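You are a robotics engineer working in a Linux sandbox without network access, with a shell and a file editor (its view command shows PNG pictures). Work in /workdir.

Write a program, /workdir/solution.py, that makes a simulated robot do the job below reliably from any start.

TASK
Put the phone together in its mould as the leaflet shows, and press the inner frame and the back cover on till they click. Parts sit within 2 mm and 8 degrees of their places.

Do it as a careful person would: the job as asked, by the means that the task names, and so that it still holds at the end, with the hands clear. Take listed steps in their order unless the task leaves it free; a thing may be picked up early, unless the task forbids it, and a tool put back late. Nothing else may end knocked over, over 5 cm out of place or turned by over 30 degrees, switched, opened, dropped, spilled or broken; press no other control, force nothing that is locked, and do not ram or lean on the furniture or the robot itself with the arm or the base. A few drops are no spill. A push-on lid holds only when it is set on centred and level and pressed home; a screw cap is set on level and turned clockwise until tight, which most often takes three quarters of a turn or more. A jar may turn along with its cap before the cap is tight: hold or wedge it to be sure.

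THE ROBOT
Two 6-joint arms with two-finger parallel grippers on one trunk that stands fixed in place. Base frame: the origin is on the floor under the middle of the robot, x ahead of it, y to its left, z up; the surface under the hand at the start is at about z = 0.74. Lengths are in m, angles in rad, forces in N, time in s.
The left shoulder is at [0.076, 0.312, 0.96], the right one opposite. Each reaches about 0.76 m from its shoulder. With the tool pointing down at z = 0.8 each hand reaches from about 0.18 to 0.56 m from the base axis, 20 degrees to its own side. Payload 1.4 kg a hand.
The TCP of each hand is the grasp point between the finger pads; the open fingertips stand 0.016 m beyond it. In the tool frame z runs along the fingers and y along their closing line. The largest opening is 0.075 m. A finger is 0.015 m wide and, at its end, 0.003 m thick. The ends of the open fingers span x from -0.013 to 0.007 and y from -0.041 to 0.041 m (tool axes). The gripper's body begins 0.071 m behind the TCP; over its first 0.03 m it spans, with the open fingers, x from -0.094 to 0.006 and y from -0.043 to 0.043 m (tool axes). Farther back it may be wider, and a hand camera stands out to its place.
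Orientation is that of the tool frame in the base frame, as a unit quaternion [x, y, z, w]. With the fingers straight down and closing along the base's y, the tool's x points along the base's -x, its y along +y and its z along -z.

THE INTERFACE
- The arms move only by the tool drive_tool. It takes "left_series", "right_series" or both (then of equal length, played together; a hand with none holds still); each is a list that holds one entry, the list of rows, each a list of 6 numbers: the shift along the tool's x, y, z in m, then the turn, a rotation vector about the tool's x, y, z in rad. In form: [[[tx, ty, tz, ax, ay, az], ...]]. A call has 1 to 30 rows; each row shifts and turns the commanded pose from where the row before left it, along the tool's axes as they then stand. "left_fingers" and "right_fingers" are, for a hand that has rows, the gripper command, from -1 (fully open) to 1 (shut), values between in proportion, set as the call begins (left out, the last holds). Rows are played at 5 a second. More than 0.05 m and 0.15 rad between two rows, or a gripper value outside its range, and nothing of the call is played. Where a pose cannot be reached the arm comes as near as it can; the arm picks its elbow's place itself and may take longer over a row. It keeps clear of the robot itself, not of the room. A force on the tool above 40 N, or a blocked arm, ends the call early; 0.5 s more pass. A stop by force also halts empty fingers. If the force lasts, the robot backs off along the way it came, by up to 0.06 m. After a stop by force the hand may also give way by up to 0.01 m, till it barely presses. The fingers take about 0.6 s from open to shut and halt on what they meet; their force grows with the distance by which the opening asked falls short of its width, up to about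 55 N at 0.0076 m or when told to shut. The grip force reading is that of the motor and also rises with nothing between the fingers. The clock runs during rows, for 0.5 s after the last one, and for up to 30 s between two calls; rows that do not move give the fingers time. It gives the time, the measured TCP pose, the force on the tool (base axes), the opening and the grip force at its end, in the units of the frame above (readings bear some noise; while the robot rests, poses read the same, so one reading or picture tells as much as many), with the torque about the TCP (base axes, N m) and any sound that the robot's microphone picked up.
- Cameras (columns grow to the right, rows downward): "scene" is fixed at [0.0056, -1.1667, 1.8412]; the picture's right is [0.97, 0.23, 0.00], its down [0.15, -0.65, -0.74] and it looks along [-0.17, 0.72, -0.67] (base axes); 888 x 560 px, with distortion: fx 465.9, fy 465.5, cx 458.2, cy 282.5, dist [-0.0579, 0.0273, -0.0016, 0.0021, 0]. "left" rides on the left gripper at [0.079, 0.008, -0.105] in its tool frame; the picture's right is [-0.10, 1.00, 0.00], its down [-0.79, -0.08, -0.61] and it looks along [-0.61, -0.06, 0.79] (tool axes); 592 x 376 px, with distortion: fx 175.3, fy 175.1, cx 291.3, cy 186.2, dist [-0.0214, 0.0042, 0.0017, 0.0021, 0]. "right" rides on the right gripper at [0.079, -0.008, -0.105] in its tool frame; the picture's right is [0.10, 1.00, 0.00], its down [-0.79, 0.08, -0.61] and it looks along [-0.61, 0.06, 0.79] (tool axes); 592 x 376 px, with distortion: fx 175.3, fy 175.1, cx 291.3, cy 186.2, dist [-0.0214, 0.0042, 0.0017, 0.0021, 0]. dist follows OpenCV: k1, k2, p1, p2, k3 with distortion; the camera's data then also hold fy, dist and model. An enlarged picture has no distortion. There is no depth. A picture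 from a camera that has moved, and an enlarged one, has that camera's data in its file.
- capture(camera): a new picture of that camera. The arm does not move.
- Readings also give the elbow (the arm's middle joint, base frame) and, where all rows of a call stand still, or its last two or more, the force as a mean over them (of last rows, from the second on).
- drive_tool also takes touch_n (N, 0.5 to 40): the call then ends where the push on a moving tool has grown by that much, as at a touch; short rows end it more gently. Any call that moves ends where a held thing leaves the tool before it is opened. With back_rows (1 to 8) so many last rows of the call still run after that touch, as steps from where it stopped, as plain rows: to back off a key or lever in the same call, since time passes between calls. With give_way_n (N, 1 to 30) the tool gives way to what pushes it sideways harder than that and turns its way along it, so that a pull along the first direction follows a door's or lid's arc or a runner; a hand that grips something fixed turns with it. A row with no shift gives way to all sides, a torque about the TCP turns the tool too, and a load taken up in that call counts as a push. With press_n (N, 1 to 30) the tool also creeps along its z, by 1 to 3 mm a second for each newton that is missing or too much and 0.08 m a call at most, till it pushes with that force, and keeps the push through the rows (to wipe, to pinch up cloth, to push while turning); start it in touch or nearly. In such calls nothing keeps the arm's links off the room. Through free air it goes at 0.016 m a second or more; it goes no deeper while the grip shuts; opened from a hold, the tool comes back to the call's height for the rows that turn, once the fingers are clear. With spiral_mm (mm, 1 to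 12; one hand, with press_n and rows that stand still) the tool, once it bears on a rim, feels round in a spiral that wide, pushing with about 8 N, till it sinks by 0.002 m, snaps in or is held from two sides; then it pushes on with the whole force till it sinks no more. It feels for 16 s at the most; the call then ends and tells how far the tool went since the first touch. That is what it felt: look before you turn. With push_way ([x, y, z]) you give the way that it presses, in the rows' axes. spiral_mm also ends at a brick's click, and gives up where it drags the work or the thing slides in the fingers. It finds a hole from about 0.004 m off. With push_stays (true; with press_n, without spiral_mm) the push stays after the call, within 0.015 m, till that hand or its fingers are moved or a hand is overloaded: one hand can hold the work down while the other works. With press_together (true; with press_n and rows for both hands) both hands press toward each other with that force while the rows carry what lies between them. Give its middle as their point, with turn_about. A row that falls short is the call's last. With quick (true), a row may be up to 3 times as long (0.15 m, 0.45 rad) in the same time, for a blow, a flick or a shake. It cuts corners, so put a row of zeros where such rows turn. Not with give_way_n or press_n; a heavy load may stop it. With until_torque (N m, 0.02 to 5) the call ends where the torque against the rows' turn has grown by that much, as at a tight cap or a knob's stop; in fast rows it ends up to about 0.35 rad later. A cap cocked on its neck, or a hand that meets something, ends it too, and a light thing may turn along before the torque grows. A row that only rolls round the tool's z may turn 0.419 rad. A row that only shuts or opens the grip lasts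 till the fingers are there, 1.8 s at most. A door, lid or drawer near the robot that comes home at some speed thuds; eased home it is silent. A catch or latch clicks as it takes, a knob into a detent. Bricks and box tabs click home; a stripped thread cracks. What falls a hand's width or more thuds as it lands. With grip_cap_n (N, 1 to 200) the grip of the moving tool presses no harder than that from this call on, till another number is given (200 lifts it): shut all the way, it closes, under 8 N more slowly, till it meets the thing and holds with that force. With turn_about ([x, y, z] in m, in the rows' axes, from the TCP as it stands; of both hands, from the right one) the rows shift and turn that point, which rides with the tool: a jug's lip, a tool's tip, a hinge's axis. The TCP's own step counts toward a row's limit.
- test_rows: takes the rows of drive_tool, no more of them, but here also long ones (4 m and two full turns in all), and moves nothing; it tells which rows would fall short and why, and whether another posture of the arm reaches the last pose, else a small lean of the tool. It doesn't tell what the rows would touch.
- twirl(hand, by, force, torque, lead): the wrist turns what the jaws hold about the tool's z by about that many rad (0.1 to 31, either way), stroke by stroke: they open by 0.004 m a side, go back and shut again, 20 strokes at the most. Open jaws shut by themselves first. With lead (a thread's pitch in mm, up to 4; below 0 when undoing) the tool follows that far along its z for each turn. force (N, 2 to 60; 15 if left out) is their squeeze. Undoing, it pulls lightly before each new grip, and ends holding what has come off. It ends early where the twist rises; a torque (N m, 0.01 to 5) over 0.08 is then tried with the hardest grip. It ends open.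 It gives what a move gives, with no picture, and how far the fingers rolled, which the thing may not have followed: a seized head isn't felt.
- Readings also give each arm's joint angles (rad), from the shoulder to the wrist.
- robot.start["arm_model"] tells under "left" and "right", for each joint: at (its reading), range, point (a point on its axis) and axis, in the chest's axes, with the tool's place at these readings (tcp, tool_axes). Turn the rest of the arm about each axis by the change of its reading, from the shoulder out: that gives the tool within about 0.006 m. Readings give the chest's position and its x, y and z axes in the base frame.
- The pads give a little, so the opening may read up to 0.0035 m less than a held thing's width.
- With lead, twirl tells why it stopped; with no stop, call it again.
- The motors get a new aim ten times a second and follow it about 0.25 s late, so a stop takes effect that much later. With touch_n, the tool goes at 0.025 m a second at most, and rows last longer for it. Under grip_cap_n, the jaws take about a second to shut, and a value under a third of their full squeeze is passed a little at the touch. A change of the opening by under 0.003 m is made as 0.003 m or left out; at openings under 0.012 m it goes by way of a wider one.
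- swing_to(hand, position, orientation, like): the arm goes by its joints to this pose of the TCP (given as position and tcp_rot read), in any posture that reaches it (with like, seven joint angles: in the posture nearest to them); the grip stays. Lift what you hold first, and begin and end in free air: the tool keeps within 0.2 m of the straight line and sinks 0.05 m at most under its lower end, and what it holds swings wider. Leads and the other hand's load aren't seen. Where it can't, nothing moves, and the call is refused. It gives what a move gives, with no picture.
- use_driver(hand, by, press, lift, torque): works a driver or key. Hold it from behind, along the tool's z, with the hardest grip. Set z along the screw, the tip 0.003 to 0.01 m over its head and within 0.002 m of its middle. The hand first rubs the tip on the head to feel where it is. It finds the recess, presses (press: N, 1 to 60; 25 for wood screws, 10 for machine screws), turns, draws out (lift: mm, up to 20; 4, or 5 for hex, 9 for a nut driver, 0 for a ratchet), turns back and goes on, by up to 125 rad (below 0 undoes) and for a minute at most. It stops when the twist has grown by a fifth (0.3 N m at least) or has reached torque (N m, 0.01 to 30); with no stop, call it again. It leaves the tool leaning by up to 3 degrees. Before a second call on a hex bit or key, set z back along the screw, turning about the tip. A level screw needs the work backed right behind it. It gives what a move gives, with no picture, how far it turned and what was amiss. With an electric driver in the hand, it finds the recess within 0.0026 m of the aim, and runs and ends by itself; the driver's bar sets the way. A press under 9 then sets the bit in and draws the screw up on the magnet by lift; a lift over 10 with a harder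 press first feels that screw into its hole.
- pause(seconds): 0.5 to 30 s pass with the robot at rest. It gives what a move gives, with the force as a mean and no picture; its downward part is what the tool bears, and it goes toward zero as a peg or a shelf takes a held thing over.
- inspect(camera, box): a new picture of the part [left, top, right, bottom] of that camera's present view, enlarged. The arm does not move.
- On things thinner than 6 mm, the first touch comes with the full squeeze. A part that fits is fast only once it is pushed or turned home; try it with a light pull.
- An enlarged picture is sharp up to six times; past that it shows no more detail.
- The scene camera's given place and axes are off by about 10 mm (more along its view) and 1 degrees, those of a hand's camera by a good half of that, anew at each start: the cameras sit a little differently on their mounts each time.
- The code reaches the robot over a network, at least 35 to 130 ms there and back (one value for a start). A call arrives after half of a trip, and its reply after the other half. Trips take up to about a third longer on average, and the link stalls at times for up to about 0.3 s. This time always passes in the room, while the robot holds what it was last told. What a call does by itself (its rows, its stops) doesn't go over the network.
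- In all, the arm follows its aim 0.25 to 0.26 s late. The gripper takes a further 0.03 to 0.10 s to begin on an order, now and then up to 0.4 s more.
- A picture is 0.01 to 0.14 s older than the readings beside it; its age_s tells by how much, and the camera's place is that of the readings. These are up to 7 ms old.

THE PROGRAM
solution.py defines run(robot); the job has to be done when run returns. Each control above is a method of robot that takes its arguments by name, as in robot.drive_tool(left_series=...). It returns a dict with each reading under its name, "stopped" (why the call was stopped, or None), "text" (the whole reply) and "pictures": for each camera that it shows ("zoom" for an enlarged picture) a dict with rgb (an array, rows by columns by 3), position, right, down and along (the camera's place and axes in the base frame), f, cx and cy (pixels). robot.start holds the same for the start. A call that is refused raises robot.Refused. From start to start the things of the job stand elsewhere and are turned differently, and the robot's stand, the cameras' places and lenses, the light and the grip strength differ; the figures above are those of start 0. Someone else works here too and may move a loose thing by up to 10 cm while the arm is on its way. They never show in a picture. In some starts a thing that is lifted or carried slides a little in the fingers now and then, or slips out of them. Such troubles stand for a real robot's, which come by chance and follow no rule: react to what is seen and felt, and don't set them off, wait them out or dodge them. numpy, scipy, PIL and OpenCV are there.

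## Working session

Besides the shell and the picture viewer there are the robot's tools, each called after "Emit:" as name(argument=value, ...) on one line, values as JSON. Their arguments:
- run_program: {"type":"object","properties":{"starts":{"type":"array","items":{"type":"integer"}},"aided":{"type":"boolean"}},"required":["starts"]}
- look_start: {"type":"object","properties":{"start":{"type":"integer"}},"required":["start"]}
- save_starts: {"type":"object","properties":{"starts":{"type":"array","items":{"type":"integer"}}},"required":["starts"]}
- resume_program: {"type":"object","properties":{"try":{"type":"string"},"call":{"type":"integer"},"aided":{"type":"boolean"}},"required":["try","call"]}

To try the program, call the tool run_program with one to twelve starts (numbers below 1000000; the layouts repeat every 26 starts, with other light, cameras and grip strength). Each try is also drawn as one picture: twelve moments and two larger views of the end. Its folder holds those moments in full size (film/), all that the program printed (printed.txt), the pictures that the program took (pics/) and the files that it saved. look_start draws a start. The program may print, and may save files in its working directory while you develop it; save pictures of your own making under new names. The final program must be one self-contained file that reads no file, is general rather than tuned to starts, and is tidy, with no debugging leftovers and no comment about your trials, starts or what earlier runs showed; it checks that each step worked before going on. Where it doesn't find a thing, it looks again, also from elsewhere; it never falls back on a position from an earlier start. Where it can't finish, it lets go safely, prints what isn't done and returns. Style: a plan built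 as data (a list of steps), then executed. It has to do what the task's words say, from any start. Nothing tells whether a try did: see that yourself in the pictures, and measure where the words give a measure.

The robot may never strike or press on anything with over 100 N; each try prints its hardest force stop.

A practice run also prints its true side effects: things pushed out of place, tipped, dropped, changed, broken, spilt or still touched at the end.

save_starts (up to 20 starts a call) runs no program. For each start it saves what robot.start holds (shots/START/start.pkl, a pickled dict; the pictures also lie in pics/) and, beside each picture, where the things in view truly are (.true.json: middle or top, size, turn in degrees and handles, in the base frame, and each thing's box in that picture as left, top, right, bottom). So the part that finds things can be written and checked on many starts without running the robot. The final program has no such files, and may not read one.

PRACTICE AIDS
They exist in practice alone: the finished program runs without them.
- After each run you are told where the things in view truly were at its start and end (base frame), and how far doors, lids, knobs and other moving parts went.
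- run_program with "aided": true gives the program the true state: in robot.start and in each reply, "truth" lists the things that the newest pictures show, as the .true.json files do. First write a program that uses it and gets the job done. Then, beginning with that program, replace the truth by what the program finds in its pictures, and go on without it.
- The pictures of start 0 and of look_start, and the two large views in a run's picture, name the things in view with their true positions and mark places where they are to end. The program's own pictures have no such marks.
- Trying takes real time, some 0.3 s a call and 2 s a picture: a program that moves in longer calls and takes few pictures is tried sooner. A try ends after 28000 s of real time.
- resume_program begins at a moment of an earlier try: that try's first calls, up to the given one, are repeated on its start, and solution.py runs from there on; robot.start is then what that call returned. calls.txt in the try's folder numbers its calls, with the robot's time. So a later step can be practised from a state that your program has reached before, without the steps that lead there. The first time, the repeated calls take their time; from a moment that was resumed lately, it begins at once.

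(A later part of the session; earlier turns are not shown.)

Emit:
run_program(starts=[0,1,4,9,3,8], aided=true)

```text
start 0: the program ran to its end; ended at 217 s after 138 calls; force stops 0; side effects: ph ear is still touched; picture: runs/091_start0/film.png
truly, at the start (base frame, m): green logic board middle [0.388, -0.065, 0.752], turned -87.0 degrees; yellow charging board middle [0.388, 0.225, 0.752], turned -94.0 degrees; large rear camera middle [0.448, -0.055, 0.753], turned -84.0 degrees; small rear camera middle [0.448, -0.115, 0.753], turned -92.0 degrees; earpiece middle [0.363, -0.12, 0.752], turned -94.0 degrees; loudspeaker middle [0.388, 0.285, 0.752], turned -84.0 degrees; slim battery middle [0.551, 0.085, 0.752], turned -87.0 degrees; dark blue inner frame middle [0.548, 0.233, 0.752], turned -90.0 degrees; orange back cover middle [0.548, -0.063, 0.752], turned -90.0 degrees; stripped phone chassis middle [0.443, 0.085, 0.755], turned -90.0 degrees; aluminium phone mould middle [0.443, 0.085, 0.753], turned -90.0 degrees; blue parts mat middle [0.463, 0.085, 0.745], turned -90.0 degrees
truly, at the end (base frame, m): green logic board middle [0.388, -0.065, 0.752], turned -87.0 degrees; yellow charging board middle [0.458, 0.259, 0.749], turned 127.0 degrees; large rear camera middle [0.448, -0.055, 0.753], turned -84.0 degrees; small rear camera middle [0.448, -0.115, 0.753], turned -92.0 degrees; tiny selfie camera middle [0.403, -0.12, 0.752], turned -87.0 degrees; earpiece middle [0.363, -0.12, 0.752], turned -94.0 degrees; loudspeaker middle [0.388, 0.285, 0.752], turned -84.0 degrees; vibration motor middle [0.452, 0.261, 0.745], turned 5.0 degrees; slim battery middle [0.551, 0.085, 0.752], turned -87.0 degrees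; dark blue inner frame middle [0.548, 0.233, 0.752], turned -90.0 degrees; orange back cover middle [0.548, -0.063, 0.752], turned -90.0 degrees; stripped phone chassis middle [0.443, 0.085, 0.755], turned -90.0 degrees; aluminium phone mould middle [0.443, 0.085, 0.753], turned -90.0 degrees; blue parts mat middle [0.463, 0.085, 0.745], turned -90.0 degrees; phone leaflet middle [0.743, -0.023, 0.873], turned -82.0 degrees
motor 36+58 h44 -> tilt 90 d72 side; tilt 90 trouble the overturned motor is not where it was
charging board 36+50 h26 -> tilt 18 d16 up;
lution.py", line 1626, in tumble
    self.travel(min(options, key=lambda option: option[0])[1])
                ~~~^^^^^^^^^^^^^^^^^^^^^^^^^^^^^^^^^^^^^^^
ValueError: min() iterable argument is empty

start 1: the program ran to its end; ended at 235 s after 161 calls; force stops 0; side effects: ph cam wide is still touched; picture: runs/091_start1/film.png
truly, at the start (base frame, m): green logic board middle [0.388, -0.115, 0.752], turned -87.0 degrees; yellow charging board middle [0.388, 0.175, 0.752], turned -94.0 degrees; large rear camera middle [0.448, -0.105, 0.753], turned -84.0 degrees; small rear camera middle [0.448, -0.165, 0.753], turned -92.0 degrees; tiny selfie camera middle [0.403, -0.17, 0.752], turned -87.0 degrees; earpiece middle [0.363, -0.17, 0.752], turned -94.0 degrees; loudspeaker middle [0.388, 0.235, 0.752], turned -84.0 degrees; vibration motor middle [0.448, 0.175, 0.752], turned -92.0 degrees; slim battery middle [0.551, 0.035, 0.752], turned -87.0 degrees; dark blue inner frame middle [0.548, 0.183, 0.752], turned -90.0 degrees; orange back cover middle [0.548, -0.113, 0.752], turned -90.0 degrees; stripped phone chassis middle [0.443, 0.035, 0.755], turned -90.0 degrees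; aluminium phone mould middle [0.443, 0.035, 0.753], turned -90.0 degrees; blue parts mat middle [0.463, 0.035, 0.745], turned -90.0 degrees
truly, at the end (base frame, m): green logic board middle [0.388, -0.116, 0.752], turned -87.0 degrees; yellow charging board middle [0.388, 0.175, 0.752], turned -94.0 degrees; large rear camera middle [0.448, -0.105, 0.753], turned -84.0 degrees; small rear camera middle [0.448, -0.166, 0.753], turned -93.0 degrees; tiny selfie camera middle [0.403, -0.17, 0.752], turned -87.0 degrees; earpiece middle [0.363, -0.17, 0.752], turned -94.0 degrees; loudspeaker middle [0.452, 0.208, 0.745], turned 120.0 degrees; slim battery middle [0.551, 0.035, 0.752], turned -87.0 degrees; dark blue inner frame middle [0.548, 0.183, 0.752], turned -90.0 degrees; orange back cover middle [0.548, -0.113, 0.752], turned -90.0 degrees; stripped phone chassis middle [0.443, 0.035, 0.755], turned -90.0 degrees; aluminium phone mould middle [0.443, 0.035, 0.753], turned -90.0 degrees; blue parts mat middle [0.463, 0.035, 0.745], turned -90.0 degrees; phone leaflet middle [0.742, 0.018, 0.873], turned -94.0 degrees
earpiece tilt 1 trouble the right arm cannot reach [-183.  -21.   65.]
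logic board tilt 4 trouble the right arm cannot reach [-183.  -21.   65.]
loudspeaker 36+42 h13 -> tilt 0 d14 up;
lution.py", line 1626, in tumble
    self.travel(min(options, key=lambda option: option[0])[1])
                ~~~^^^^^^^^^^^^^^^^^^^^^^^^^^^^^^^^^^^^^^^
ValueError: min() iterable argument is empty

start 4: the program ran to its end; ended at 154 s after 93 calls; force stops 0; side effects: ph cam self is still touched; picture: runs/091_start4/film.png
truly, at the start (base frame, m): green logic board middle [0.338, -0.215, 0.752], turned -87.0 degrees; yellow charging board middle [0.338, 0.075, 0.752], turned -94.0 degrees; large rear camera middle [0.398, -0.205, 0.753], turned -84.0 degrees; small rear camera middle [0.398, -0.265, 0.753], turned -92.0 degrees; tiny selfie camera middle [0.353, -0.27, 0.752], turned -87.0 degrees; earpiece middle [0.313, -0.27, 0.752], turned -94.0 degrees; loudspeaker middle [0.338, 0.135, 0.752], turned -84.0 degrees; vibration motor middle [0.398, 0.075, 0.752], turned -92.0 degrees; slim battery middle [0.501, -0.065, 0.752], turned -87.0 degrees; dark blue inner frame middle [0.498, 0.083, 0.752], turned -90.0 degrees; orange back cover middle [0.498, -0.213, 0.752], turned -90.0 degrees; stripped phone chassis middle [0.393, -0.065, 0.755], turned -90.0 degrees; aluminium phone mould middle [0.393, -0.065, 0.753], turned -90.0 degrees; blue parts mat middle [0.413, -0.065, 0.745], turned -90.0 degrees; phone leaflet middle [0.677, 0.061, 0.873], turned -93.0 degrees
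truly, at the end (base frame, m): green logic board middle [0.338, -0.215, 0.752], turned -87.0 degrees; yellow charging board middle [0.39, 0.106, 0.745], turned 83.0 degrees; large rear camera middle [0.398, -0.205, 0.753], turned -84.0 degrees; small rear camera middle [0.398, -0.265, 0.753], turned -92.0 degrees; tiny selfie camera middle [0.353, -0.27, 0.752], turned -89.0 degrees; earpiece middle [0.313, -0.27, 0.752], turned -94.0 degrees; loudspeaker middle [0.338, 0.135, 0.752], turned -84.0 degrees; vibration motor middle [0.398, 0.075, 0.752], turned -92.0 degrees; slim battery middle [0.501, -0.065, 0.752], turned -87.0 degrees; dark blue inner frame middle [0.498, 0.083, 0.752], turned -90.0 degrees; orange back cover middle [0.498, -0.213, 0.752], turned -90.0 degrees; stripped phone chassis middle [0.393, -0.065, 0.755], turned -90.0 degrees; aluminium phone mould middle [0.393, -0.065, 0.753], turned -90.0 degrees; blue parts mat middle [0.413, -0.065, 0.745], turned -90.0 degrees
charging board 36+42 h11 -> tilt 0 d14 up;
lution.py", line 1626, in tumble
    self.travel(min(options, key=lambda option: option[0])[1])
                ~~~^^^^^^^^^^^^^^^^^^^^^^^^^^^^^^^^^^^^^^^
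ValueError: min() iterable argument is empty

start 9: the program ran to its end; ended at 375 s after 240 calls; force stops 0; side effects: none; picture: runs/091_start9/film.png
truly, at the start (base frame, m): green logic board middle [0.438, -0.165, 0.752], turned -87.0 degrees; yellow charging board middle [0.438, 0.125, 0.752], turned -94.0 degrees; large rear camera middle [0.498, -0.155, 0.753], turned -84.0 degrees; small rear camera middle [0.498, -0.215, 0.753], turned -92.0 degrees; earpiece middle [0.413, -0.22, 0.752], turned -94.0 degrees; loudspeaker middle [0.438, 0.185, 0.752], turned -84.0 degrees; slim battery middle [0.601, -0.015, 0.752], turned -87.0 degrees; dark blue inner frame middle [0.598, 0.133, 0.752], turned -90.0 degrees; orange back cover middle [0.598, -0.163, 0.752], turned -90.0 degrees; stripped phone chassis middle [0.493, -0.015, 0.755], turned -90.0 degrees; aluminium phone mould middle [0.493, -0.015, 0.753], turned -90.0 degrees; blue parts mat middle [0.513, -0.015, 0.745], turned -90.0 degrees
truly, at the end (base frame, m): green logic board middle [0.438, -0.165, 0.752], turned -87.0 degrees; yellow charging board middle [0.493, 0.152, 0.745], turned 178.0 degrees; large rear camera middle [0.498, -0.155, 0.753], turned -84.0 degrees; small rear camera middle [0.498, -0.215, 0.753], turned -91.0 degrees; tiny selfie camera middle [0.453, -0.22, 0.752], turned -87.0 degrees; earpiece middle [0.413, -0.22, 0.752], turned -94.0 degrees; loudspeaker middle [0.438, 0.185, 0.752], turned -84.0 degrees; slim battery middle [0.601, -0.015, 0.752], turned -87.0 degrees; dark blue inner frame middle [0.598, 0.133, 0.752], turned -90.0 degrees; orange back cover middle [0.598, -0.163, 0.752], turned -90.0 degrees
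small camera tilt 0 trouble the right arm cannot reach [-184.  -21.   49.]
charging board 36+58 h43 -> tilt 180 d15 face; 36+50 h27 -> tilt 180 d15 face; 36+50 h26 -> tilt 170 d338 face;

start 3: the program ran to its end; ended at 166 s after 114 calls; force stops 0; side effects: ph speaker is still touched; picture: runs/091_start3/film.png
truly, at the start (base frame, m): green logic board middle [0.497, 0.193, 0.752], turned -42.0 degrees; yellow charging board middle [0.292, 0.398, 0.752], turned -49.0 degrees; large rear camera middle [0.532, 0.243, 0.753], turned -39.0 degrees; small rear camera middle [0.575, 0.2, 0.753], turned -47.0 degrees; loudspeaker middle [0.25, 0.441, 0.752], turned -39.0 degrees; vibration motor middle [0.334, 0.441, 0.752], turned -47.0 degrees; slim battery middle [0.506, 0.414, 0.752], turned -42.0 degrees; dark blue inner frame middle [0.4, 0.517, 0.752], turned -45.0 degrees; orange back cover middle [0.609, 0.308, 0.752], turned -45.0 degrees; stripped phone chassis middle [0.43, 0.338, 0.755], turned -45.0 degrees; aluminium phone mould middle [0.43, 0.338, 0.753], turned -45.0 degrees; blue parts mat middle [0.444, 0.352, 0.745], turned -45.0 degrees
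truly, at the end (base frame, m): green logic board middle [0.3, 0.507, 0.745], turned 151.0 degrees; yellow charging board middle [0.292, 0.398, 0.752], turned -49.0 degrees; large rear camera middle [0.532, 0.243, 0.753], turned -39.0 degrees; loudspeaker middle [0.25, 0.441, 0.753], turned -39.0 degrees; vibration motor middle [0.351, 0.436, 0.745], turned -64.0 degrees; slim battery middle [0.506, 0.414, 0.752], turned -42.0 degrees; dark blue inner frame middle [0.4, 0.517, 0.752], turned -45.0 degrees; orange back cover middle [0.609, 0.308, 0.752], turned -45.0 degrees; stripped phone chassis middle [0.43, 0.338, 0.755], turned -45.0 degrees; aluminium phone mould middle [0.43, 0.338, 0.753], turned -45.0 degrees; blue parts mat middle [0.444, 0.352, 0.745], turned -45.0 degrees
logic board 36+42 h12 -> tilt 0 d37 up;
lution.py", line 1626, in tumble
    self.travel(min(options, key=lambda option: option[0])[1])
                ~~~^^^^^^^^^^^^^^^^^^^^^^^^^^^^^^^^^^^^^^^
ValueError: min() iterable argument is empty

start 8: the program ran to its end; ended at 155 s after 94 calls; force stops 0; side effects: ph motor is still touched; picture: runs/091_start8/film.png
truly, at the start (base frame, m): green logic board middle [0.338, -0.165, 0.752], turned -87.0 degrees; yellow charging board middle [0.338, 0.125, 0.752], turned -94.0 degrees; large rear camera middle [0.398, -0.155, 0.753], turned -84.0 degrees; small rear camera middle [0.398, -0.215, 0.753], turned -92.0 degrees; tiny selfie camera middle [0.353, -0.22, 0.752], turned -87.0 degrees; earpiece middle [0.313, -0.22, 0.752], turned -94.0 degrees; loudspeaker middle [0.338, 0.185, 0.752], turned -84.0 degrees; vibration motor middle [0.398, 0.125, 0.752], turned -92.0 degrees; slim battery middle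 [0.501, -0.015, 0.752], turned -87.0 degrees; dark blue inner frame middle [0.498, 0.133, 0.752], turned -90.0 degrees; orange back cover middle [0.498, -0.163, 0.752], turned -90.0 degrees; stripped phone chassis middle [0.393, -0.015, 0.755], turned -90.0 degrees; aluminium phone mould middle [0.393, -0.015, 0.753], turned -90.0 degrees; blue parts mat middle [0.413, -0.015, 0.745], turned -90.0 degrees
truly, at the end (base frame, m): green logic board middle [0.338, -0.165, 0.752], turned -87.0 degrees; yellow charging board middle [0.338, 0.125, 0.752], turned -94.0 degrees; large rear camera middle [0.398, -0.155, 0.753], turned -84.0 degrees; small rear camera middle [0.396, 0.171, 0.746], turned -150.0 degrees; earpiece middle [0.313, -0.22, 0.752], turned -94.0 degrees; loudspeaker middle [0.338, 0.185, 0.752], turned -84.0 degrees; vibration motor middle [0.398, 0.125, 0.752], turned -92.0 degrees; slim battery middle [0.501, -0.015, 0.752], turned -87.0 degrees; dark blue inner frame middle [0.498, 0.133, 0.752], turned -90.0 degrees; orange back cover middle [0.498, -0.163, 0.752], turned -90.0 degrees; stripped phone chassis middle [0.393, -0.015, 0.755], turned -90.0 degrees; aluminium phone mould middle [0.393, -0.015, 0.753], turned -90.0 degrees; blue parts mat middle [0.413, -0.015, 0.745], turned -90.0 degrees; phone leaflet middle [0.687, 0.072, 0.873], turned -90.0 degrees; red phone middle [0.601, -0.66, 0.807], turned -90.0 degrees
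small camera 36+42 h35 -> tilt 180 d11 up;
lution.py", line 1626, in tumble
    self.travel(min(options, key=lambda option: option[0])[1])
                ~~~^^^^^^^^^^^^^^^^^^^^^^^^^^^^^^^^^^^^^^^
ValueError: min() iterable argument is empty
```

```bash
cd /workdir && ls && wc -l src/*.py && diff -r src src_090 | head -400
```

```text
dev
exp
pics
runs
shots
solution.py
src
src_049
src_066
src_087
src_090
src_v1
start0
    73 src/00_head.py
   360 src/10_edges.py
   220 src/20_models.py
   144 src/30_kin.py
   210 src/40_arm.py
   402 src/50_bench.py
   431 src/60_job.py
   367 src/90_dev.py
  2207 total
diff -r src/20_models.py src_090/20_models.py
7d6
< MOSS, GOLD, ORANGE = (45, 95, 65), (190, 140, 50), (200, 115, 50)
28,30d26
<     backs: tuple = ()      # the colour that it shows when it lies on its face, and that when it lies on a side
<     leans: range = range(0, 37, 3)    # the degrees by which the hand may lean to take it
<     quarters: range = range(4)        # the quarter turns in which it may take it
37,48d32
<         self.upsets = [self.upset(colour, on_side) for on_side, colour in enumerate(self.backs)]
< 
<     def upset(self, colour, on_side):
<         """The part as it lies on its face or on a side, as a part of its own."""
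<         thickness = self.holds[0][-1]
<         length, width, height = (max(self.size), thickness, min(self.size[:2])) if on_side else self.size
<         section = [(0, 0 if on_side else height - thickness), (0, height)]
<         marks = rect(0, 0, length, width, section, ANY, step=(length + width) / 30)
<         return Part(f"overturned {self.name}", (length, width, height), self.place,
<                     [(colour, area(-length / 3, length / 3, -width / 3, width / 3, height))],
<                     marks if self.symmetry or on_side else disc(0, 0, width, section, ANY, 48),
<                     symmetry=2, leans=range(36, 43, 3), quarters=range(on_side, 4, 1 + on_side))
59c43
<                 [(MOSS, area(-13, -5, -18, 18, 1)), (METAL, area(-1, 11, -15, 14, 3))],
---
>                 [((45, 95, 65), area(-13, -5, -18, 18, 1)), (METAL, area(-1, 11, -15, 14, 3))],
61c45
<                 ribs="NE", holds=[(0, 0, 30, 39, -0.8, 1.3)], bulk=(5, -0.5, 16, 34), top=(3, -4, 3.5), backs=(MOSS,))
---
>                 ribs="NE", holds=[(0, 0, 30, 39, -0.8, 1.3)], bulk=(5, -0.5, 16, 34), top=(3, -4, 3.5))
68c52
<                 [(GOLD, area(1, 10, -12, 12, 1)), (BLACK, area(-10, -2, 6.5, 9.5, 4, 2))],
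---
>                 [((190, 140, 50), area(1, 10, -12, 12, 1)), (BLACK, area(-10, -2, 6.5, 9.5, 4, 2))],
70c54
<                 ribs="S", holds=[(0, 0, 24, 28, -0.7, 1.3)], bulk=(-6.5, -0.6, 11, 23), top=(3, 0, 1.3), backs=(GOLD,))
---
>                 ribs="S", holds=[(0, 0, 24, 28, -0.7, 1.3)], bulk=(-6.5, -0.6, 11, 23), top=(3, 0, 1.3))
78c62
<                 marks, symmetry=4, ribs=ribs, holds=[(0, 0, width, width, can / 2 - 1.5, can)], backs=(ORANGE, METAL))
---
>                 marks, symmetry=4, ribs=ribs, holds=[(0, 0, width, width, can / 2 - 1.5, can)])
85,86c69
<                 rect(0, 0, *size, [(0, 0.4), (0, height - 0.4)], DARK, 1.2, sum(size) / 30),
<                 symmetry=2, ribs="N", backs=(BLACK, BLACK))
---
>                 rect(0, 0, *size, [(0, 0.4), (0, height - 0.4)], DARK, 1.2, sum(size) / 30), symmetry=2, ribs="N")
91,92c74
<                 disc(0, 0, 7.6, [(0, 4)], RED, 32) + disc(0, 0, 10.05, [(0, 3.55)], ANY, 32),
<                 symmetry=0, ribs="EW", backs=(METAL, METAL))
---
>                 disc(0, 0, 7.6, [(0, 4)], RED, 32) + disc(0, 0, 10.05, [(0, 3.55)], ANY, 32), symmetry=0, ribs="EW")
diff -r src/50_bench.py src_090/50_bench.py
348,349c348
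<         """Looks for a part that may lie anyhow: first round where it was last, then all over the mat.
<         Returns the part, or the one of its upsets as which it was found."""
---
>         """Looks for a part that may lie anyhow: first round where it was last, then all over the mat."""
354,361c353,357
<             guesses = [(found.share - 0.15 * (shape is not part), shape, found.T) for shape in (part, *part.upsets)
<                        for found in self.candidates(shape, surveys, np.pi, 6)[:2]]
<             for share, shape, T in sorted(guesses, key=lambda guess: -guess[0]):
<                 if share > 0.45 and all(np.linalg.norm(T[:2, 3] - spot) > 4 for tried, spot in barren if tried is shape):
<                     barren.append((shape, T[:2, 3]))
<                     if self.confirm(shape, T):
<                         self.poses[part] = self.poses[shape]
<                         return shape
---
>             for found in self.candidates(part, surveys, np.pi, 6)[:2]:
>                 if found.share > 0.45 and all(np.linalg.norm(found.T[:2, 3] - spot) > 4 for spot in barren):
>                     barren.append(found.T[:2, 3])
>                     if self.confirm(part, found.T):
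>                         return
372c368
<         sunk = lift_over(carry(T, [part.top]), GROUND + placed(WALLS + GUIDES, self.mould) + self.part_solids(part), 0, 0) > 0
---
>         sunk = lift_over(carry(T, [part.top]), GROUND + placed(WALLS, self.mould) + self.part_solids(part), 0, 0) > 0
diff -r src/60_job.py src_090/60_job.py
28c28
<     for (rank, (x, y, *size, low, top)), quarter in itertools.product(enumerate(part.holds), part.quarters):
---
>     for (rank, (x, y, *size, low, top)), quarter in itertools.product(enumerate(part.holds), range(4)):
32c32
<         for pitch, roll in itertools.product(part.leans, (0, -2, 2, -4, 4) if width > 50 else (0,)):
---
>         for pitch, roll in itertools.product(range(0, 37, 3), (0, -2, 2, -4, 4) if width > 50 else (0,)):
44d43
<     TOSS = 50
208,220d206
<     def tumble(self):
<         """Lets the held part go over a free spot of the mat, with the hand leaning back as far as it leaned forward."""
<         arm, solids, options = self.active, self.obstacles(), []
<         spots = [spot for spot in area(-190, 190, -85, 85, MAT + 1, 9) if lift_over(spot[None], solids[2:], 32, 0) <= 0]
<         body = np.r_[area(-100, BACK, -45, 45, -71, 9), area(-55, BACK, -30, 30, -30), [(0, 0, TIP + 5)]]
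<         for spot, turn in itertools.product(spots, range(0, 360, 30)):
<             T = flat(*spot, turn * DEG) @ leaning(-self.TOSS * DEG)
<             lift = lift_over(carry(T, body), solids, 10, 8)
<             options.append((arm.strain(raised(T, lift)) + 0.2 * lift, raised(T, lift)))
<         self.travel(min(options, key=lambda option: option[0])[1])
<         self.let_go(8)
<         return pose(arm.tip)
< 
284,288c270,272
<         if part not in self.known_parts() and not self.held:
<             shape = self.find(part)
<             if shape is not part:
<                 self.pick(shape, raised(self.poses[shape], TRANSIT))
<             elif np.abs(carry(inv(self.seat(part)) @ self.poses[part], part.box()) - part.box()).max() < 4:
---
>         if part not in self.known_parts() and part is not self.held:
>             self.find(part)
>             if np.abs(carry(inv(self.seat(part)) @ self.poses[part], part.box()) - part.box()).max() < 4:
291,293d274
<         if self.held in part.upsets:
<             self.poses[part] = self.tumble()
<             raise Trouble(f"the {part.name} had to be turned over")
diff -r src/90_dev.py src_090/90_dev.py
145c145
< def _(call, self, force):
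---
> def _(call, self, forces):
281c281
< NOW, TRUTH = [0], {}
---
> NOW = [0]
301,302d300
<             if "truth" in reply:
<                 TRUTH.update({t["name"]: t for t in reply["truth"]})
310c308
<     return {p.name + str(p.size) * ("overt" in p.name): p for q in PARTS for p in (q, *q.upsets)}
---
>     return {p.name: p for p in INNER_PARTS + [FRAME, COVER]}
318c316
<             return "part:" + x.name + str(x.size) * ("overt" in x.name)
---
>             return "part:" + x.name
```

```bash
cd /workdir && cat src/60_job.py
```

```text
# ---------------------------------------------------------------- handling the parts

@dataclass
class Grip:
    """In a part's frame: spot, level between the fingertips with y across the jaws, and the tool's pose there."""
    spot: np.ndarray
    tool: np.ndarray
    width: float
    depth: float
    cost: float
    arm: Arm = None


def leaning(pitch, roll=0.0, width=0.0):
    """A tool pose over the origin that leans forward and aside, with the higher fingertip level with it."""
    return (pose((8 * np.sin(pitch), 0, FRONT * np.sin(pitch) - width / 2 * abs(np.sin(roll))), (roll, 0, 0))
            @ pose(turn=(0, -pitch, 0)) @ pose((0, 0, TIP)) @ DOWN)


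def lean_cost(degrees):
    return 0.06 * degrees + 0.004 * degrees ** 2


def grips(part):
    """All ways of taking a part, each with how awkward it is."""
    for (rank, (x, y, *size, low, top)), quarter in itertools.product(enumerate(part.holds), part.quarters):
        length, width = size[quarter % 2], size[1 - quarter % 2]
        if width > WIDEST - 4.5 or rank and quarter % 2 == 0:
            continue
        for pitch, roll in itertools.product(part.leans, (0, -2, 2, -4, 4) if width > 50 else (0,)):
            lean = leaning(pitch * DEG, roll * DEG, width)
            height = low if rank else low - (FRONT - FACE) * np.sin(pitch * DEG)
            for share in np.arange(-4, 6 if 20 < length < 30 and pitch < 15 else 5) / 10:
                spot = flat(x, y, height, quarter * np.pi / 2) @ pose((share * length, 0, 0))
                cost = lean_cost(pitch) + 0.5 * abs(roll) + 6 * abs(share) + (width > 69) + 4 * rank
                yield Grip(spot, spot @ lean, width, top - low, cost)


class Hands(Bench):
    """Carries out the steps. Each goes on from wherever an earlier attempt at it has left things."""
    SPARE = 4.0      # the least by which the fingers open wider than a part that they go for
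    TOSS = 50
    RELEASE = 2.5    # and than one that they let go

    # -- choosing a grip

    def lying(self, part):
        """The pose of a loose part, without a tilt that is too slight to be sure of."""
        T = self.poses[part]
        return levelled(T, T[2, 3]) if lies_flat(part, T) else T

    def lift_at_part(self, part, grip, spare, solids):
        points = finger_points(grip.width, min(grip.width + spare, WIDEST))
        return lift_over(carry(self.lying(part) @ grip.tool, points), solids, 0.5, 0.35)

    def lift_at(self, T, tool, width, spare, solids):
        """How far above a pose the fingers can open round a part. tool: their pose in the part's frame."""
        points = finger_points(width, min(width + spare, WIDEST))
        return lift_over(carry(T @ tool, points), solids, 0.6, 0.3)

    def choose_grip(self, part, goal):
        """The least awkward way to take a part and bring it to a pose."""
        options, solids = [], self.obstacles(part)
        for grip in grips(part):
            lift = self.lift_at_part(part, grip, self.SPARE, solids)
            if grip.depth - lift > 0.7:
                grip.spot, grip.tool = raised(grip.spot, lift), raised(grip.tool, lift)
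                grip.cost += 4 * lift + max(self.lift_at(goal, grip.tool, grip.width, self.RELEASE, solids), part.hover)
                options.append(grip)
        best = Grip(None, None, 0, 0, np.inf)
        for grip, arm in itertools.product(sorted(options, key=lambda grip: grip.cost), self.arms):
            cost = grip.cost + 0.3 * (arm is not self.active)
            for T, weight, bend in ((self.lying(part), 0.6, 1.15 if part.small else 0.85), (goal, 1, 0.85)):
                if cost + 2 < best.cost:
                    cost += weight * arm.strain(raised(T @ grip.tool, 12), bend)
                else:
                    cost = np.inf
            if cost < best.cost:
                best = replace(grip, cost=cost, arm=arm)
        if not best.arm:
            self.loose.remove(part)
            raise Trouble(f"there is no way to take the {part.name}")
        return best

    # -- taking and putting

    def home_in(self, aim, points, tolerance, look, openings=()):
        """Hops till a look bears out that points lie within tolerance of where they belong. aim() gives the pose that
        is wanted for their frame, and how that frame rides with the tool. Of two openings, the wide one is for
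        the hops and the narrow one for the end; it is set here because moving the fingers may jolt the arm."""
        arm = self.active

        def miss():
            goal, riding = aim()
            return (np.abs(carry(inv(goal) @ arm.tool @ riding, points) - points) / tolerance).max()

        def wanted(height):
            goal, riding = aim()
            return raised(goal, height) @ inv(riding)
        arm.go(wanted(8), step=7)
        arm.take_aim()
        arm.hop(wanted(4))
        look()
        for count in range(48):
            arm.hop(wanted(0))
            limit = 1 + count / 70
            if miss() < limit or count % 10 == 9:
                look()
                if miss() > 1.25 * limit:
                    continue
                if openings:
                    arm.fingers(min(openings))
                if miss() < 1.5 * limit:
                    return
                arm.fingers(max(openings))
        raise Trouble("the hand did not come to rest where it should")

    def pick(self, part, goal):
        """Takes a part gently, and squeezes a larger one harder only once its hold is seen to be good."""
        grip, solids = self.choose_grip(part, goal), self.obstacles(part)
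        arm, tips = self.use(grip.arm), inv(grip.tool) @ grip.spot
        self.travel(self.at_transit(self.lying(part) @ grip.tool))
        spare = next((s for s in (20, 14, 10, 7) if self.lift_at_part(part, grip, s + 3, solids) < 0.1), self.SPARE)
        openings = np.minimum(grip.width + np.array([spare, self.SPARE if part.small else spare]), WIDEST).tolist()
        arm.fingers(max(openings))
        self.look(target=part, reach=5)
        self.home_in(lambda: (self.lying(part) @ grip.spot, tips), area(-3, 3, -grip.width / 2, grip.width / 2, 0, 2),
                     (1.1 + grip.width / 50, 0.8 + grip.width / 100, 0.5), lambda: self.look(target=part), openings)
        T, before = self.lying(part), arm.tip
        self.loose.remove(part)
        self.stands.setdefault(part, T)
        for force in (6,) if part.small else (6, min(max(part.size) / 2, 25)):
            arm.grip(force)
            if abs(arm.opening + 1 - grip.width) > 1.5:
                raise Trouble(f"the fingers did not shut on the {part.name}")
            self.suppose_gripped(part, T, grip, arm.tip - before)
            sight = self.look(target=part)
            too_high = (inv(self.poses[part] @ grip.spot) @ arm.tool @ tips)[2, 3]
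            if not part.small and not -2.2 < too_high < grip.depth - 1:
                raise Trouble(f"the fingers have a poor hold on the {part.name}")
        self.held, self.taken_at, self.grip, self.in_hand = part, T, grip, inv(arm.tool) @ self.poses[part]
        self.held_view = self.view_of_held(sight).T

    def suppose_gripped(self, part, T, grip, move):
        """Where a part is once the jaws have shut. They centre it and may flick it up and tilt it, but they hardly
        shift it along their pads. It may or may not have gone along with a move that the hand made meanwhile."""
        span = min(part.size[:2])
        rise, tilt = min(8 / span, 0.7), min(1 / span, 0.08) if lies_flat(part, T) else 0.08
        axes = np.kron(np.eye(2), grip.spot[:3, :3])
        doubt = axes @ covariance([0.25, 1, 1.7 * rise, tilt, tilt, 0.03 if part.symmetry else 0]) @ axes.T
        along, middle = np.r_[move @ T[:3, :3] / 2, 0, 0, 0], np.eye(6)
        middle[0, 4], middle[1, 3] = -part.size[2] / 2, part.size[2] / 2
        self.belief.put(part, pose(move / 2 + (0, 0, rise)) @ T, middle @ doubt @ middle.T + np.outer(along, along))

    def view_of_held(self, sight):
        """How the held part seems to have slid and turned about the fingertips."""
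        tips = pose((0, 0, TIP))
        model, T = self.held.marks.moved(inv(tips) @ self.in_hand), self.active.tool @ tips
        found = sight.seek(model, T, [1.2, 0.05, 1.2, 0.002, 0.03, 0.002], 0.8)
        return replace(found, T=inv(T) @ found.T)

    def see_held(self):
        """Takes bearings, and keeps track of the part in the fingers."""
        tips = pose((0, 0, TIP))
        sight = self.look(carry(self.active.tool @ self.in_hand, self.held.box(4)))
        found = self.view_of_held(sight)
        if found.share < 0.45 or not self.holding():
            raise Trouble(f"the {self.held.name} has slipped")
        change = found.T @ inv(self.held_view)
        doubt = 2 * found.doubt + covariance([0.1, 0.1, 0.1, 0.005, 0.005, 0.005])
        if twist(change) @ np.linalg.solve(doubt, twist(change)) > 16:
            self.in_hand = tips @ change @ inv(tips) @ self.in_hand
            self.held_view = self.view_of_held(sight).T

    def holding(self):
        return abs(self.active.opening + 1 - self.grip.width) < 2

    def righted(self):
        """The held part's pose in the tool's frame. A small one counts as untilted, as it rights itself when let go."""
        tilt = twist(self.grip.tool @ self.in_hand)[3:] * (1, 1, 0)
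        return self.in_hand @ about(np.eye(4), (0, 0, self.held.size[2] / 2), -tilt.clip(-0.15, 0.15) * self.held.small)

    def set_down(self, target, hover, tolerance):
        """Lets the held part go as low over the pose target() as the fingers allow, but no lower than hover."""
        part, width = self.held, self.grip.width
        self.travel(self.at_transit(target() @ inv(self.righted())))
        self.see_held()

        def lift(spare=self.RELEASE):
            return max(self.lift_at(target(), inv(self.righted()), width, spare, self.obstacles(part)), hover)
        self.home_in(lambda: (raised(target(), lift() + 0.3), self.righted()), part.box()[:4], tolerance, self.see_held)
        self.let_go(next((spare for spare in (8, 5) if lift(spare + 2) <= lift()), self.RELEASE))

    def place(self, part):
        self.set_down(lambda: self.seat(part), part.hover, (0.8, 0.8, 1.3) if part.proud else (0.45, 0.45, 1.0))
        self.fitted.add(part)

    def let_go(self, spare):
        self.poses[self.held], self.held = self.active.tool @ self.in_hand, None
        self.active.fingers(min(np.ceil(self.grip.width + spare), WIDEST))

    def put_down(self, T):
        self.set_down(lambda: T, 0.7, (1, 1, 1.2))
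        self.rise(self.active, TRANSIT)

    def tumble(self):
        """Lets the held part go over a free spot of the mat, with the hand leaning back as far as it leaned forward."""
        arm, solids, options = self.active, self.obstacles(), []
        spots = [spot for spot in area(-190, 190, -85, 85, MAT + 1, 9) if lift_over(spot[None], solids[2:], 32, 0) <= 0]
        body = np.r_[area(-100, BACK, -45, 45, -71, 9), area(-55, BACK, -30, 30, -30), [(0, 0, TIP + 5)]]
        for spot, turn in itertools.product(spots, range(0, 360, 30)):
            T = flat(*spot, turn * DEG) @ leaning(-self.TOSS * DEG)
            lift = lift_over(carry(T, body), solids, 10, 8)
            options.append((arm.strain(raised(T, lift)) + 0.2 * lift, raised(T, lift)))
        self.travel(min(options, key=lambda option: option[0])[1])
        self.let_go(8)
        return pose(arm.tip)

    # -- seeing parts home

    def offset(self, part):
        """Measures a part in the mould: its pose relative to its seat."""
        self.suppose(part, raised(self.seat(part), part.proud), 1, 1,
                     min(2 / min(part.size[:2]), 0.15), min(1 / max(part.size), 0.06))
        T = self.examine(part, 3)
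        return inv(self.seat(part)) @ T

    def bear_on(self, part, point, opening, forces, least_pitch):
        """Sets the fingertips on a point in the frame of a part's seat, and pushes with forces given in that frame."""
        options, guides = [], placed(GUIDES, self.mould)
        turns, fingers = range(0, 360, 180 if opening else 90), finger_points(opening, opening)
        for arm, turn, pitch in itertools.product(self.arms, turns, range(least_pitch, 34, 3)):
            tool = flat(*point, turn * DEG) @ pose((FRONT - 8 * np.sin(pitch * DEG), 0, 0)) @ leaning(pitch * DEG)
            T = self.seat(part) @ tool
            cost = lean_cost(pitch) + arm.strain(raised(T, 12)) + 0.3 * (arm is not self.active)
            options.append((cost + 5 * lift_over(carry(T, fingers), guides, 0.8, 0.5), arm, tool))
        _, arm, tool = min(options, key=lambda option: option[0])
        self.use(arm)
        self.travel(self.at_transit(self.seat(part) @ tool))
        arm.fingers(opening)
        self.look()
        touch = inv(tool) @ pose(point)
        self.home_in(lambda: (self.seat(part) @ pose(np.add(point, (0, 0, 1.5))), touch),
                     area(0, 0, -opening / 2, opening / 2, 0, 2), (1, 0.8, 1.5), self.look)
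        arm.go(raised(self.seat(part) @ tool, -1), step=1.5, free=False)
        arm.push(carry(self.seat(part), point), np.array(forces) @ self.mould[:3, :3].T)
        self.rise(arm, TRANSIT)

    def coax(self, part, offset):
        """With the shut fingers on its top, slides a part that rests on something toward its seat."""
        way = unit(part.shy - offset[:2, 3])
        self.bear_on(part, carry(offset, part.top), 0, [(0, 0, -5), (*(4.5 * way), -6), (0, 0, -7), (0, 0, 1)], 9)

    def secure(self, part):
        """Makes sure that a part that was let go over its place lies in it."""
        for attempt in range(3):
            offset, corners = self.offset(part), part.box()[:4]
            moved = carry(offset, corners) - corners - (0, 0, part.proud)
            aside, above = np.abs(moved[:, :2]).max(), moved[:, 2].max()
            limits = np.array((1.5, 0.7 + 0.25 * self.setbacks) if part.proud else (1.1, 1.1)) * (1 + 0.12 * attempt)
            if ((aside, above) < limits).all():
                return
            if aside > 5 or attempt == 2:
                break
            self.coax(part, offset)
        self.fitted.remove(part)
        self.loose.add(part)
        raise (Setback if part is FRAME else Trouble)(f"the {part.name} does not lie in its place")

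    def latched(self, lid):
        return sum(arm.clicks for arm in self.arms) > LIDS.index(lid)

    # -- the steps

    def do(self, step):
        if not self.stocked and not self.held:
            self.take_stock()
        self.find_mould()
        step.action(self, *step.arguments)

    def lay(self, part):
        if part not in self.known_parts() and not self.held:
            shape = self.find(part)
            if shape is not part:
                self.pick(shape, raised(self.poses[shape], TRANSIT))
            elif np.abs(carry(inv(self.seat(part)) @ self.poses[part], part.box()) - part.box()).max() < 4:
                self.loose.remove(part)
                self.fitted.add(part)
        if self.held in part.upsets:
            self.poses[part] = self.tumble()
            raise Trouble(f"the {part.name} had to be turned over")
        if part in self.loose:
            self.pick(part, self.seat(part))
        if part is self.held:
            self.place(part)
        self.secure(part)

    def check(self, *parts):
        """Looks once more at parts that lie in the mould, and sees to those that no longer seem to be in place."""
        points = np.concatenate([carry(self.seat(part), part.box(3)) for part in parts])
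        self.travel(self.viewpoint(self.use(self.nearest_arm(points.mean(0))), points.mean(0), 45))
        self.active.fingers(WIDEST)
        sight = self.look(points)
        for part in parts:
            doubt = [0.8, 0.8, 0.05, 0.005, 0.005, 0.02 if part.symmetry else 1e-4]
            found = sight.seek(part.marks, self.seat(part), doubt, 0.8)
            if part not in self.fitted or found.share < 0.55 or np.abs((found.T - self.seat(part))[:2, 3]).max() > 1.2:
                self.lay(part)

    def nudge(self, part, way):
        """Slides a part within the play of its pocket."""
        way = unit(np.array(way))
        for attempt in range(3):
            offset = self.offset(part)
            if offset[:2, 3] @ way > 0.4 - 0.15 * attempt:
                return
            self.bear_on(part, carry(offset, part.top), 0, [(0, 0, -4), (*(4.5 * way), -5), (*(2 * way), 5)], 9)
        self.secure(part)

    def press(self, lid, opening):
        """Presses the frame or the cover on in its middle, with the fingers so far apart."""
        forces = [(0, 0, -force) for force in (16, 24, 30, 34, 0)]
        for attempt in range(3):
            if attempt or lid not in self.fitted:
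                self.lay(lid)
            self.bear_on(lid, (0, 0, lid.size[2] + lid.proud), opening, forces, 0)
            if self.latched(lid):
                return
            if lid is COVER and not self.latched(FRAME):
                break
        raise Setback(f"the {lid.name} does not hold")

    def take_off(self, lid):
        """Takes the frame or the cover out of the mould, if it lies there."""
        for part in self.fitted.intersection(LIDS):
            if not self.latched(part):
                self.suppose(part, raised(self.seat(part), part.proud), 1, 0.5, 0.01, 0.01)
                self.fitted.remove(part)
                self.loose.add(part)
        if lid not in self.loose and lid is not self.held:
            self.find(lid)
        if lid in self.loose and self.over_mould(self.poses[lid][:3, 3]):
            self.pick(lid, self.stands[lid])
        if lid is self.held:
            self.put_down(self.stands[lid])
            self.find(lid)

    def finish(self):
        self.park()
        if not self.latched(COVER):
            raise Setback("the phone has come open again")

    def recover(self, attempt):
        """Gets the active hand clear after trouble. It keeps a part that is still in its grip, but not for long."""
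        arm = self.active
        if not arm or not arm.sighted:
            return
        if self.held and not self.holding():
            self.let_go(self.SPARE)
        if not self.held and arm.tip[2] < TRANSIT - 3 and arm.opening > 3:
            arm.fingers(min(arm.opening + 4, WIDEST))
        self.rise(arm, TRANSIT)
        if self.held and attempt % 3 == 2:
            self.put_down(self.taken_at)


# ---------------------------------------------------------------- the job

@dataclass
class Step:
    text: str
    action: object
    arguments: tuple = ()
    unless: Part = FRAME    # the step is left out once this has latched


FILLING = [Step(f"lay the {part.name} in", Hands.lay, (part,)) for part in INNER_PARTS]
CLOSING = [
    Step("check the parts at the camera end", Hands.check, tuple(part for part in INNER_PARTS if part.place[0] > 0)),
    Step("check the other parts", Hands.check, tuple(part for part in INNER_PARTS if part.place[0] < 0)),
    Step("nudge the loudspeaker clear of the frame's corner", Hands.nudge, (LOUDSPEAKER, (1, 1))),
    Step("lay the inner frame on", Hands.lay, (FRAME,)),
    Step("press the inner frame on", Hands.press, (FRAME, 63.5)),
    Step("lay the back cover on", Hands.lay, (COVER,), COVER),
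    Step("press the back cover on", Hands.press, (COVER, 0), COVER),
    Step("take the hands away", Hands.finish, (), None),
]
REOPENING = [Step(f"take the {lid.name} off again", Hands.take_off, (lid,), lid) for lid in (COVER, FRAME)]
ATTEMPTS, SETBACKS = 9, 4


def trouble_with(robot, action, *arguments):
    """Does something, and returns what went wrong with it, if anything."""
    try:
        action(*arguments)
    except (Trouble, robot.Refused, ValueError) as trouble:
        print("Trouble:", trouble)
        return trouble
    return None


def execute(robot, hands, plan):
    """Works through a plan, and returns the steps that could not be done."""
    attempt = 0
    while plan and attempt < ATTEMPTS:
        step = plan[0]
        needed = not (step.unless and hands.latched(step.unless))
        trouble = trouble_with(robot, hands.do, step) if needed else None
        if trouble is None:
            plan, attempt = plan[1:], 0
        elif isinstance(trouble, Setback) and hands.setbacks < SETBACKS:
            plan, attempt = REOPENING + CLOSING, 0
            hands.setbacks += 1
        else:
            trouble_with(robot, hands.recover, attempt)
            attempt += 1
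    return plan


def run(robot):
    hands = Hands(robot)
    for arm in hands.arms:
        hands.active = arm
        trouble_with(robot, hands.park)
    left = execute(robot, hands, FILLING + CLOSING)
    if hands.held and trouble_with(robot, hands.put_down, hands.taken_at) and hands.held:
        trouble_with(robot, hands.let_go, 8)
    trouble_with(robot, hands.park)
    print("Not done: " + "; ".join(step.text for step in left) if left else "The phone is put together.")
```

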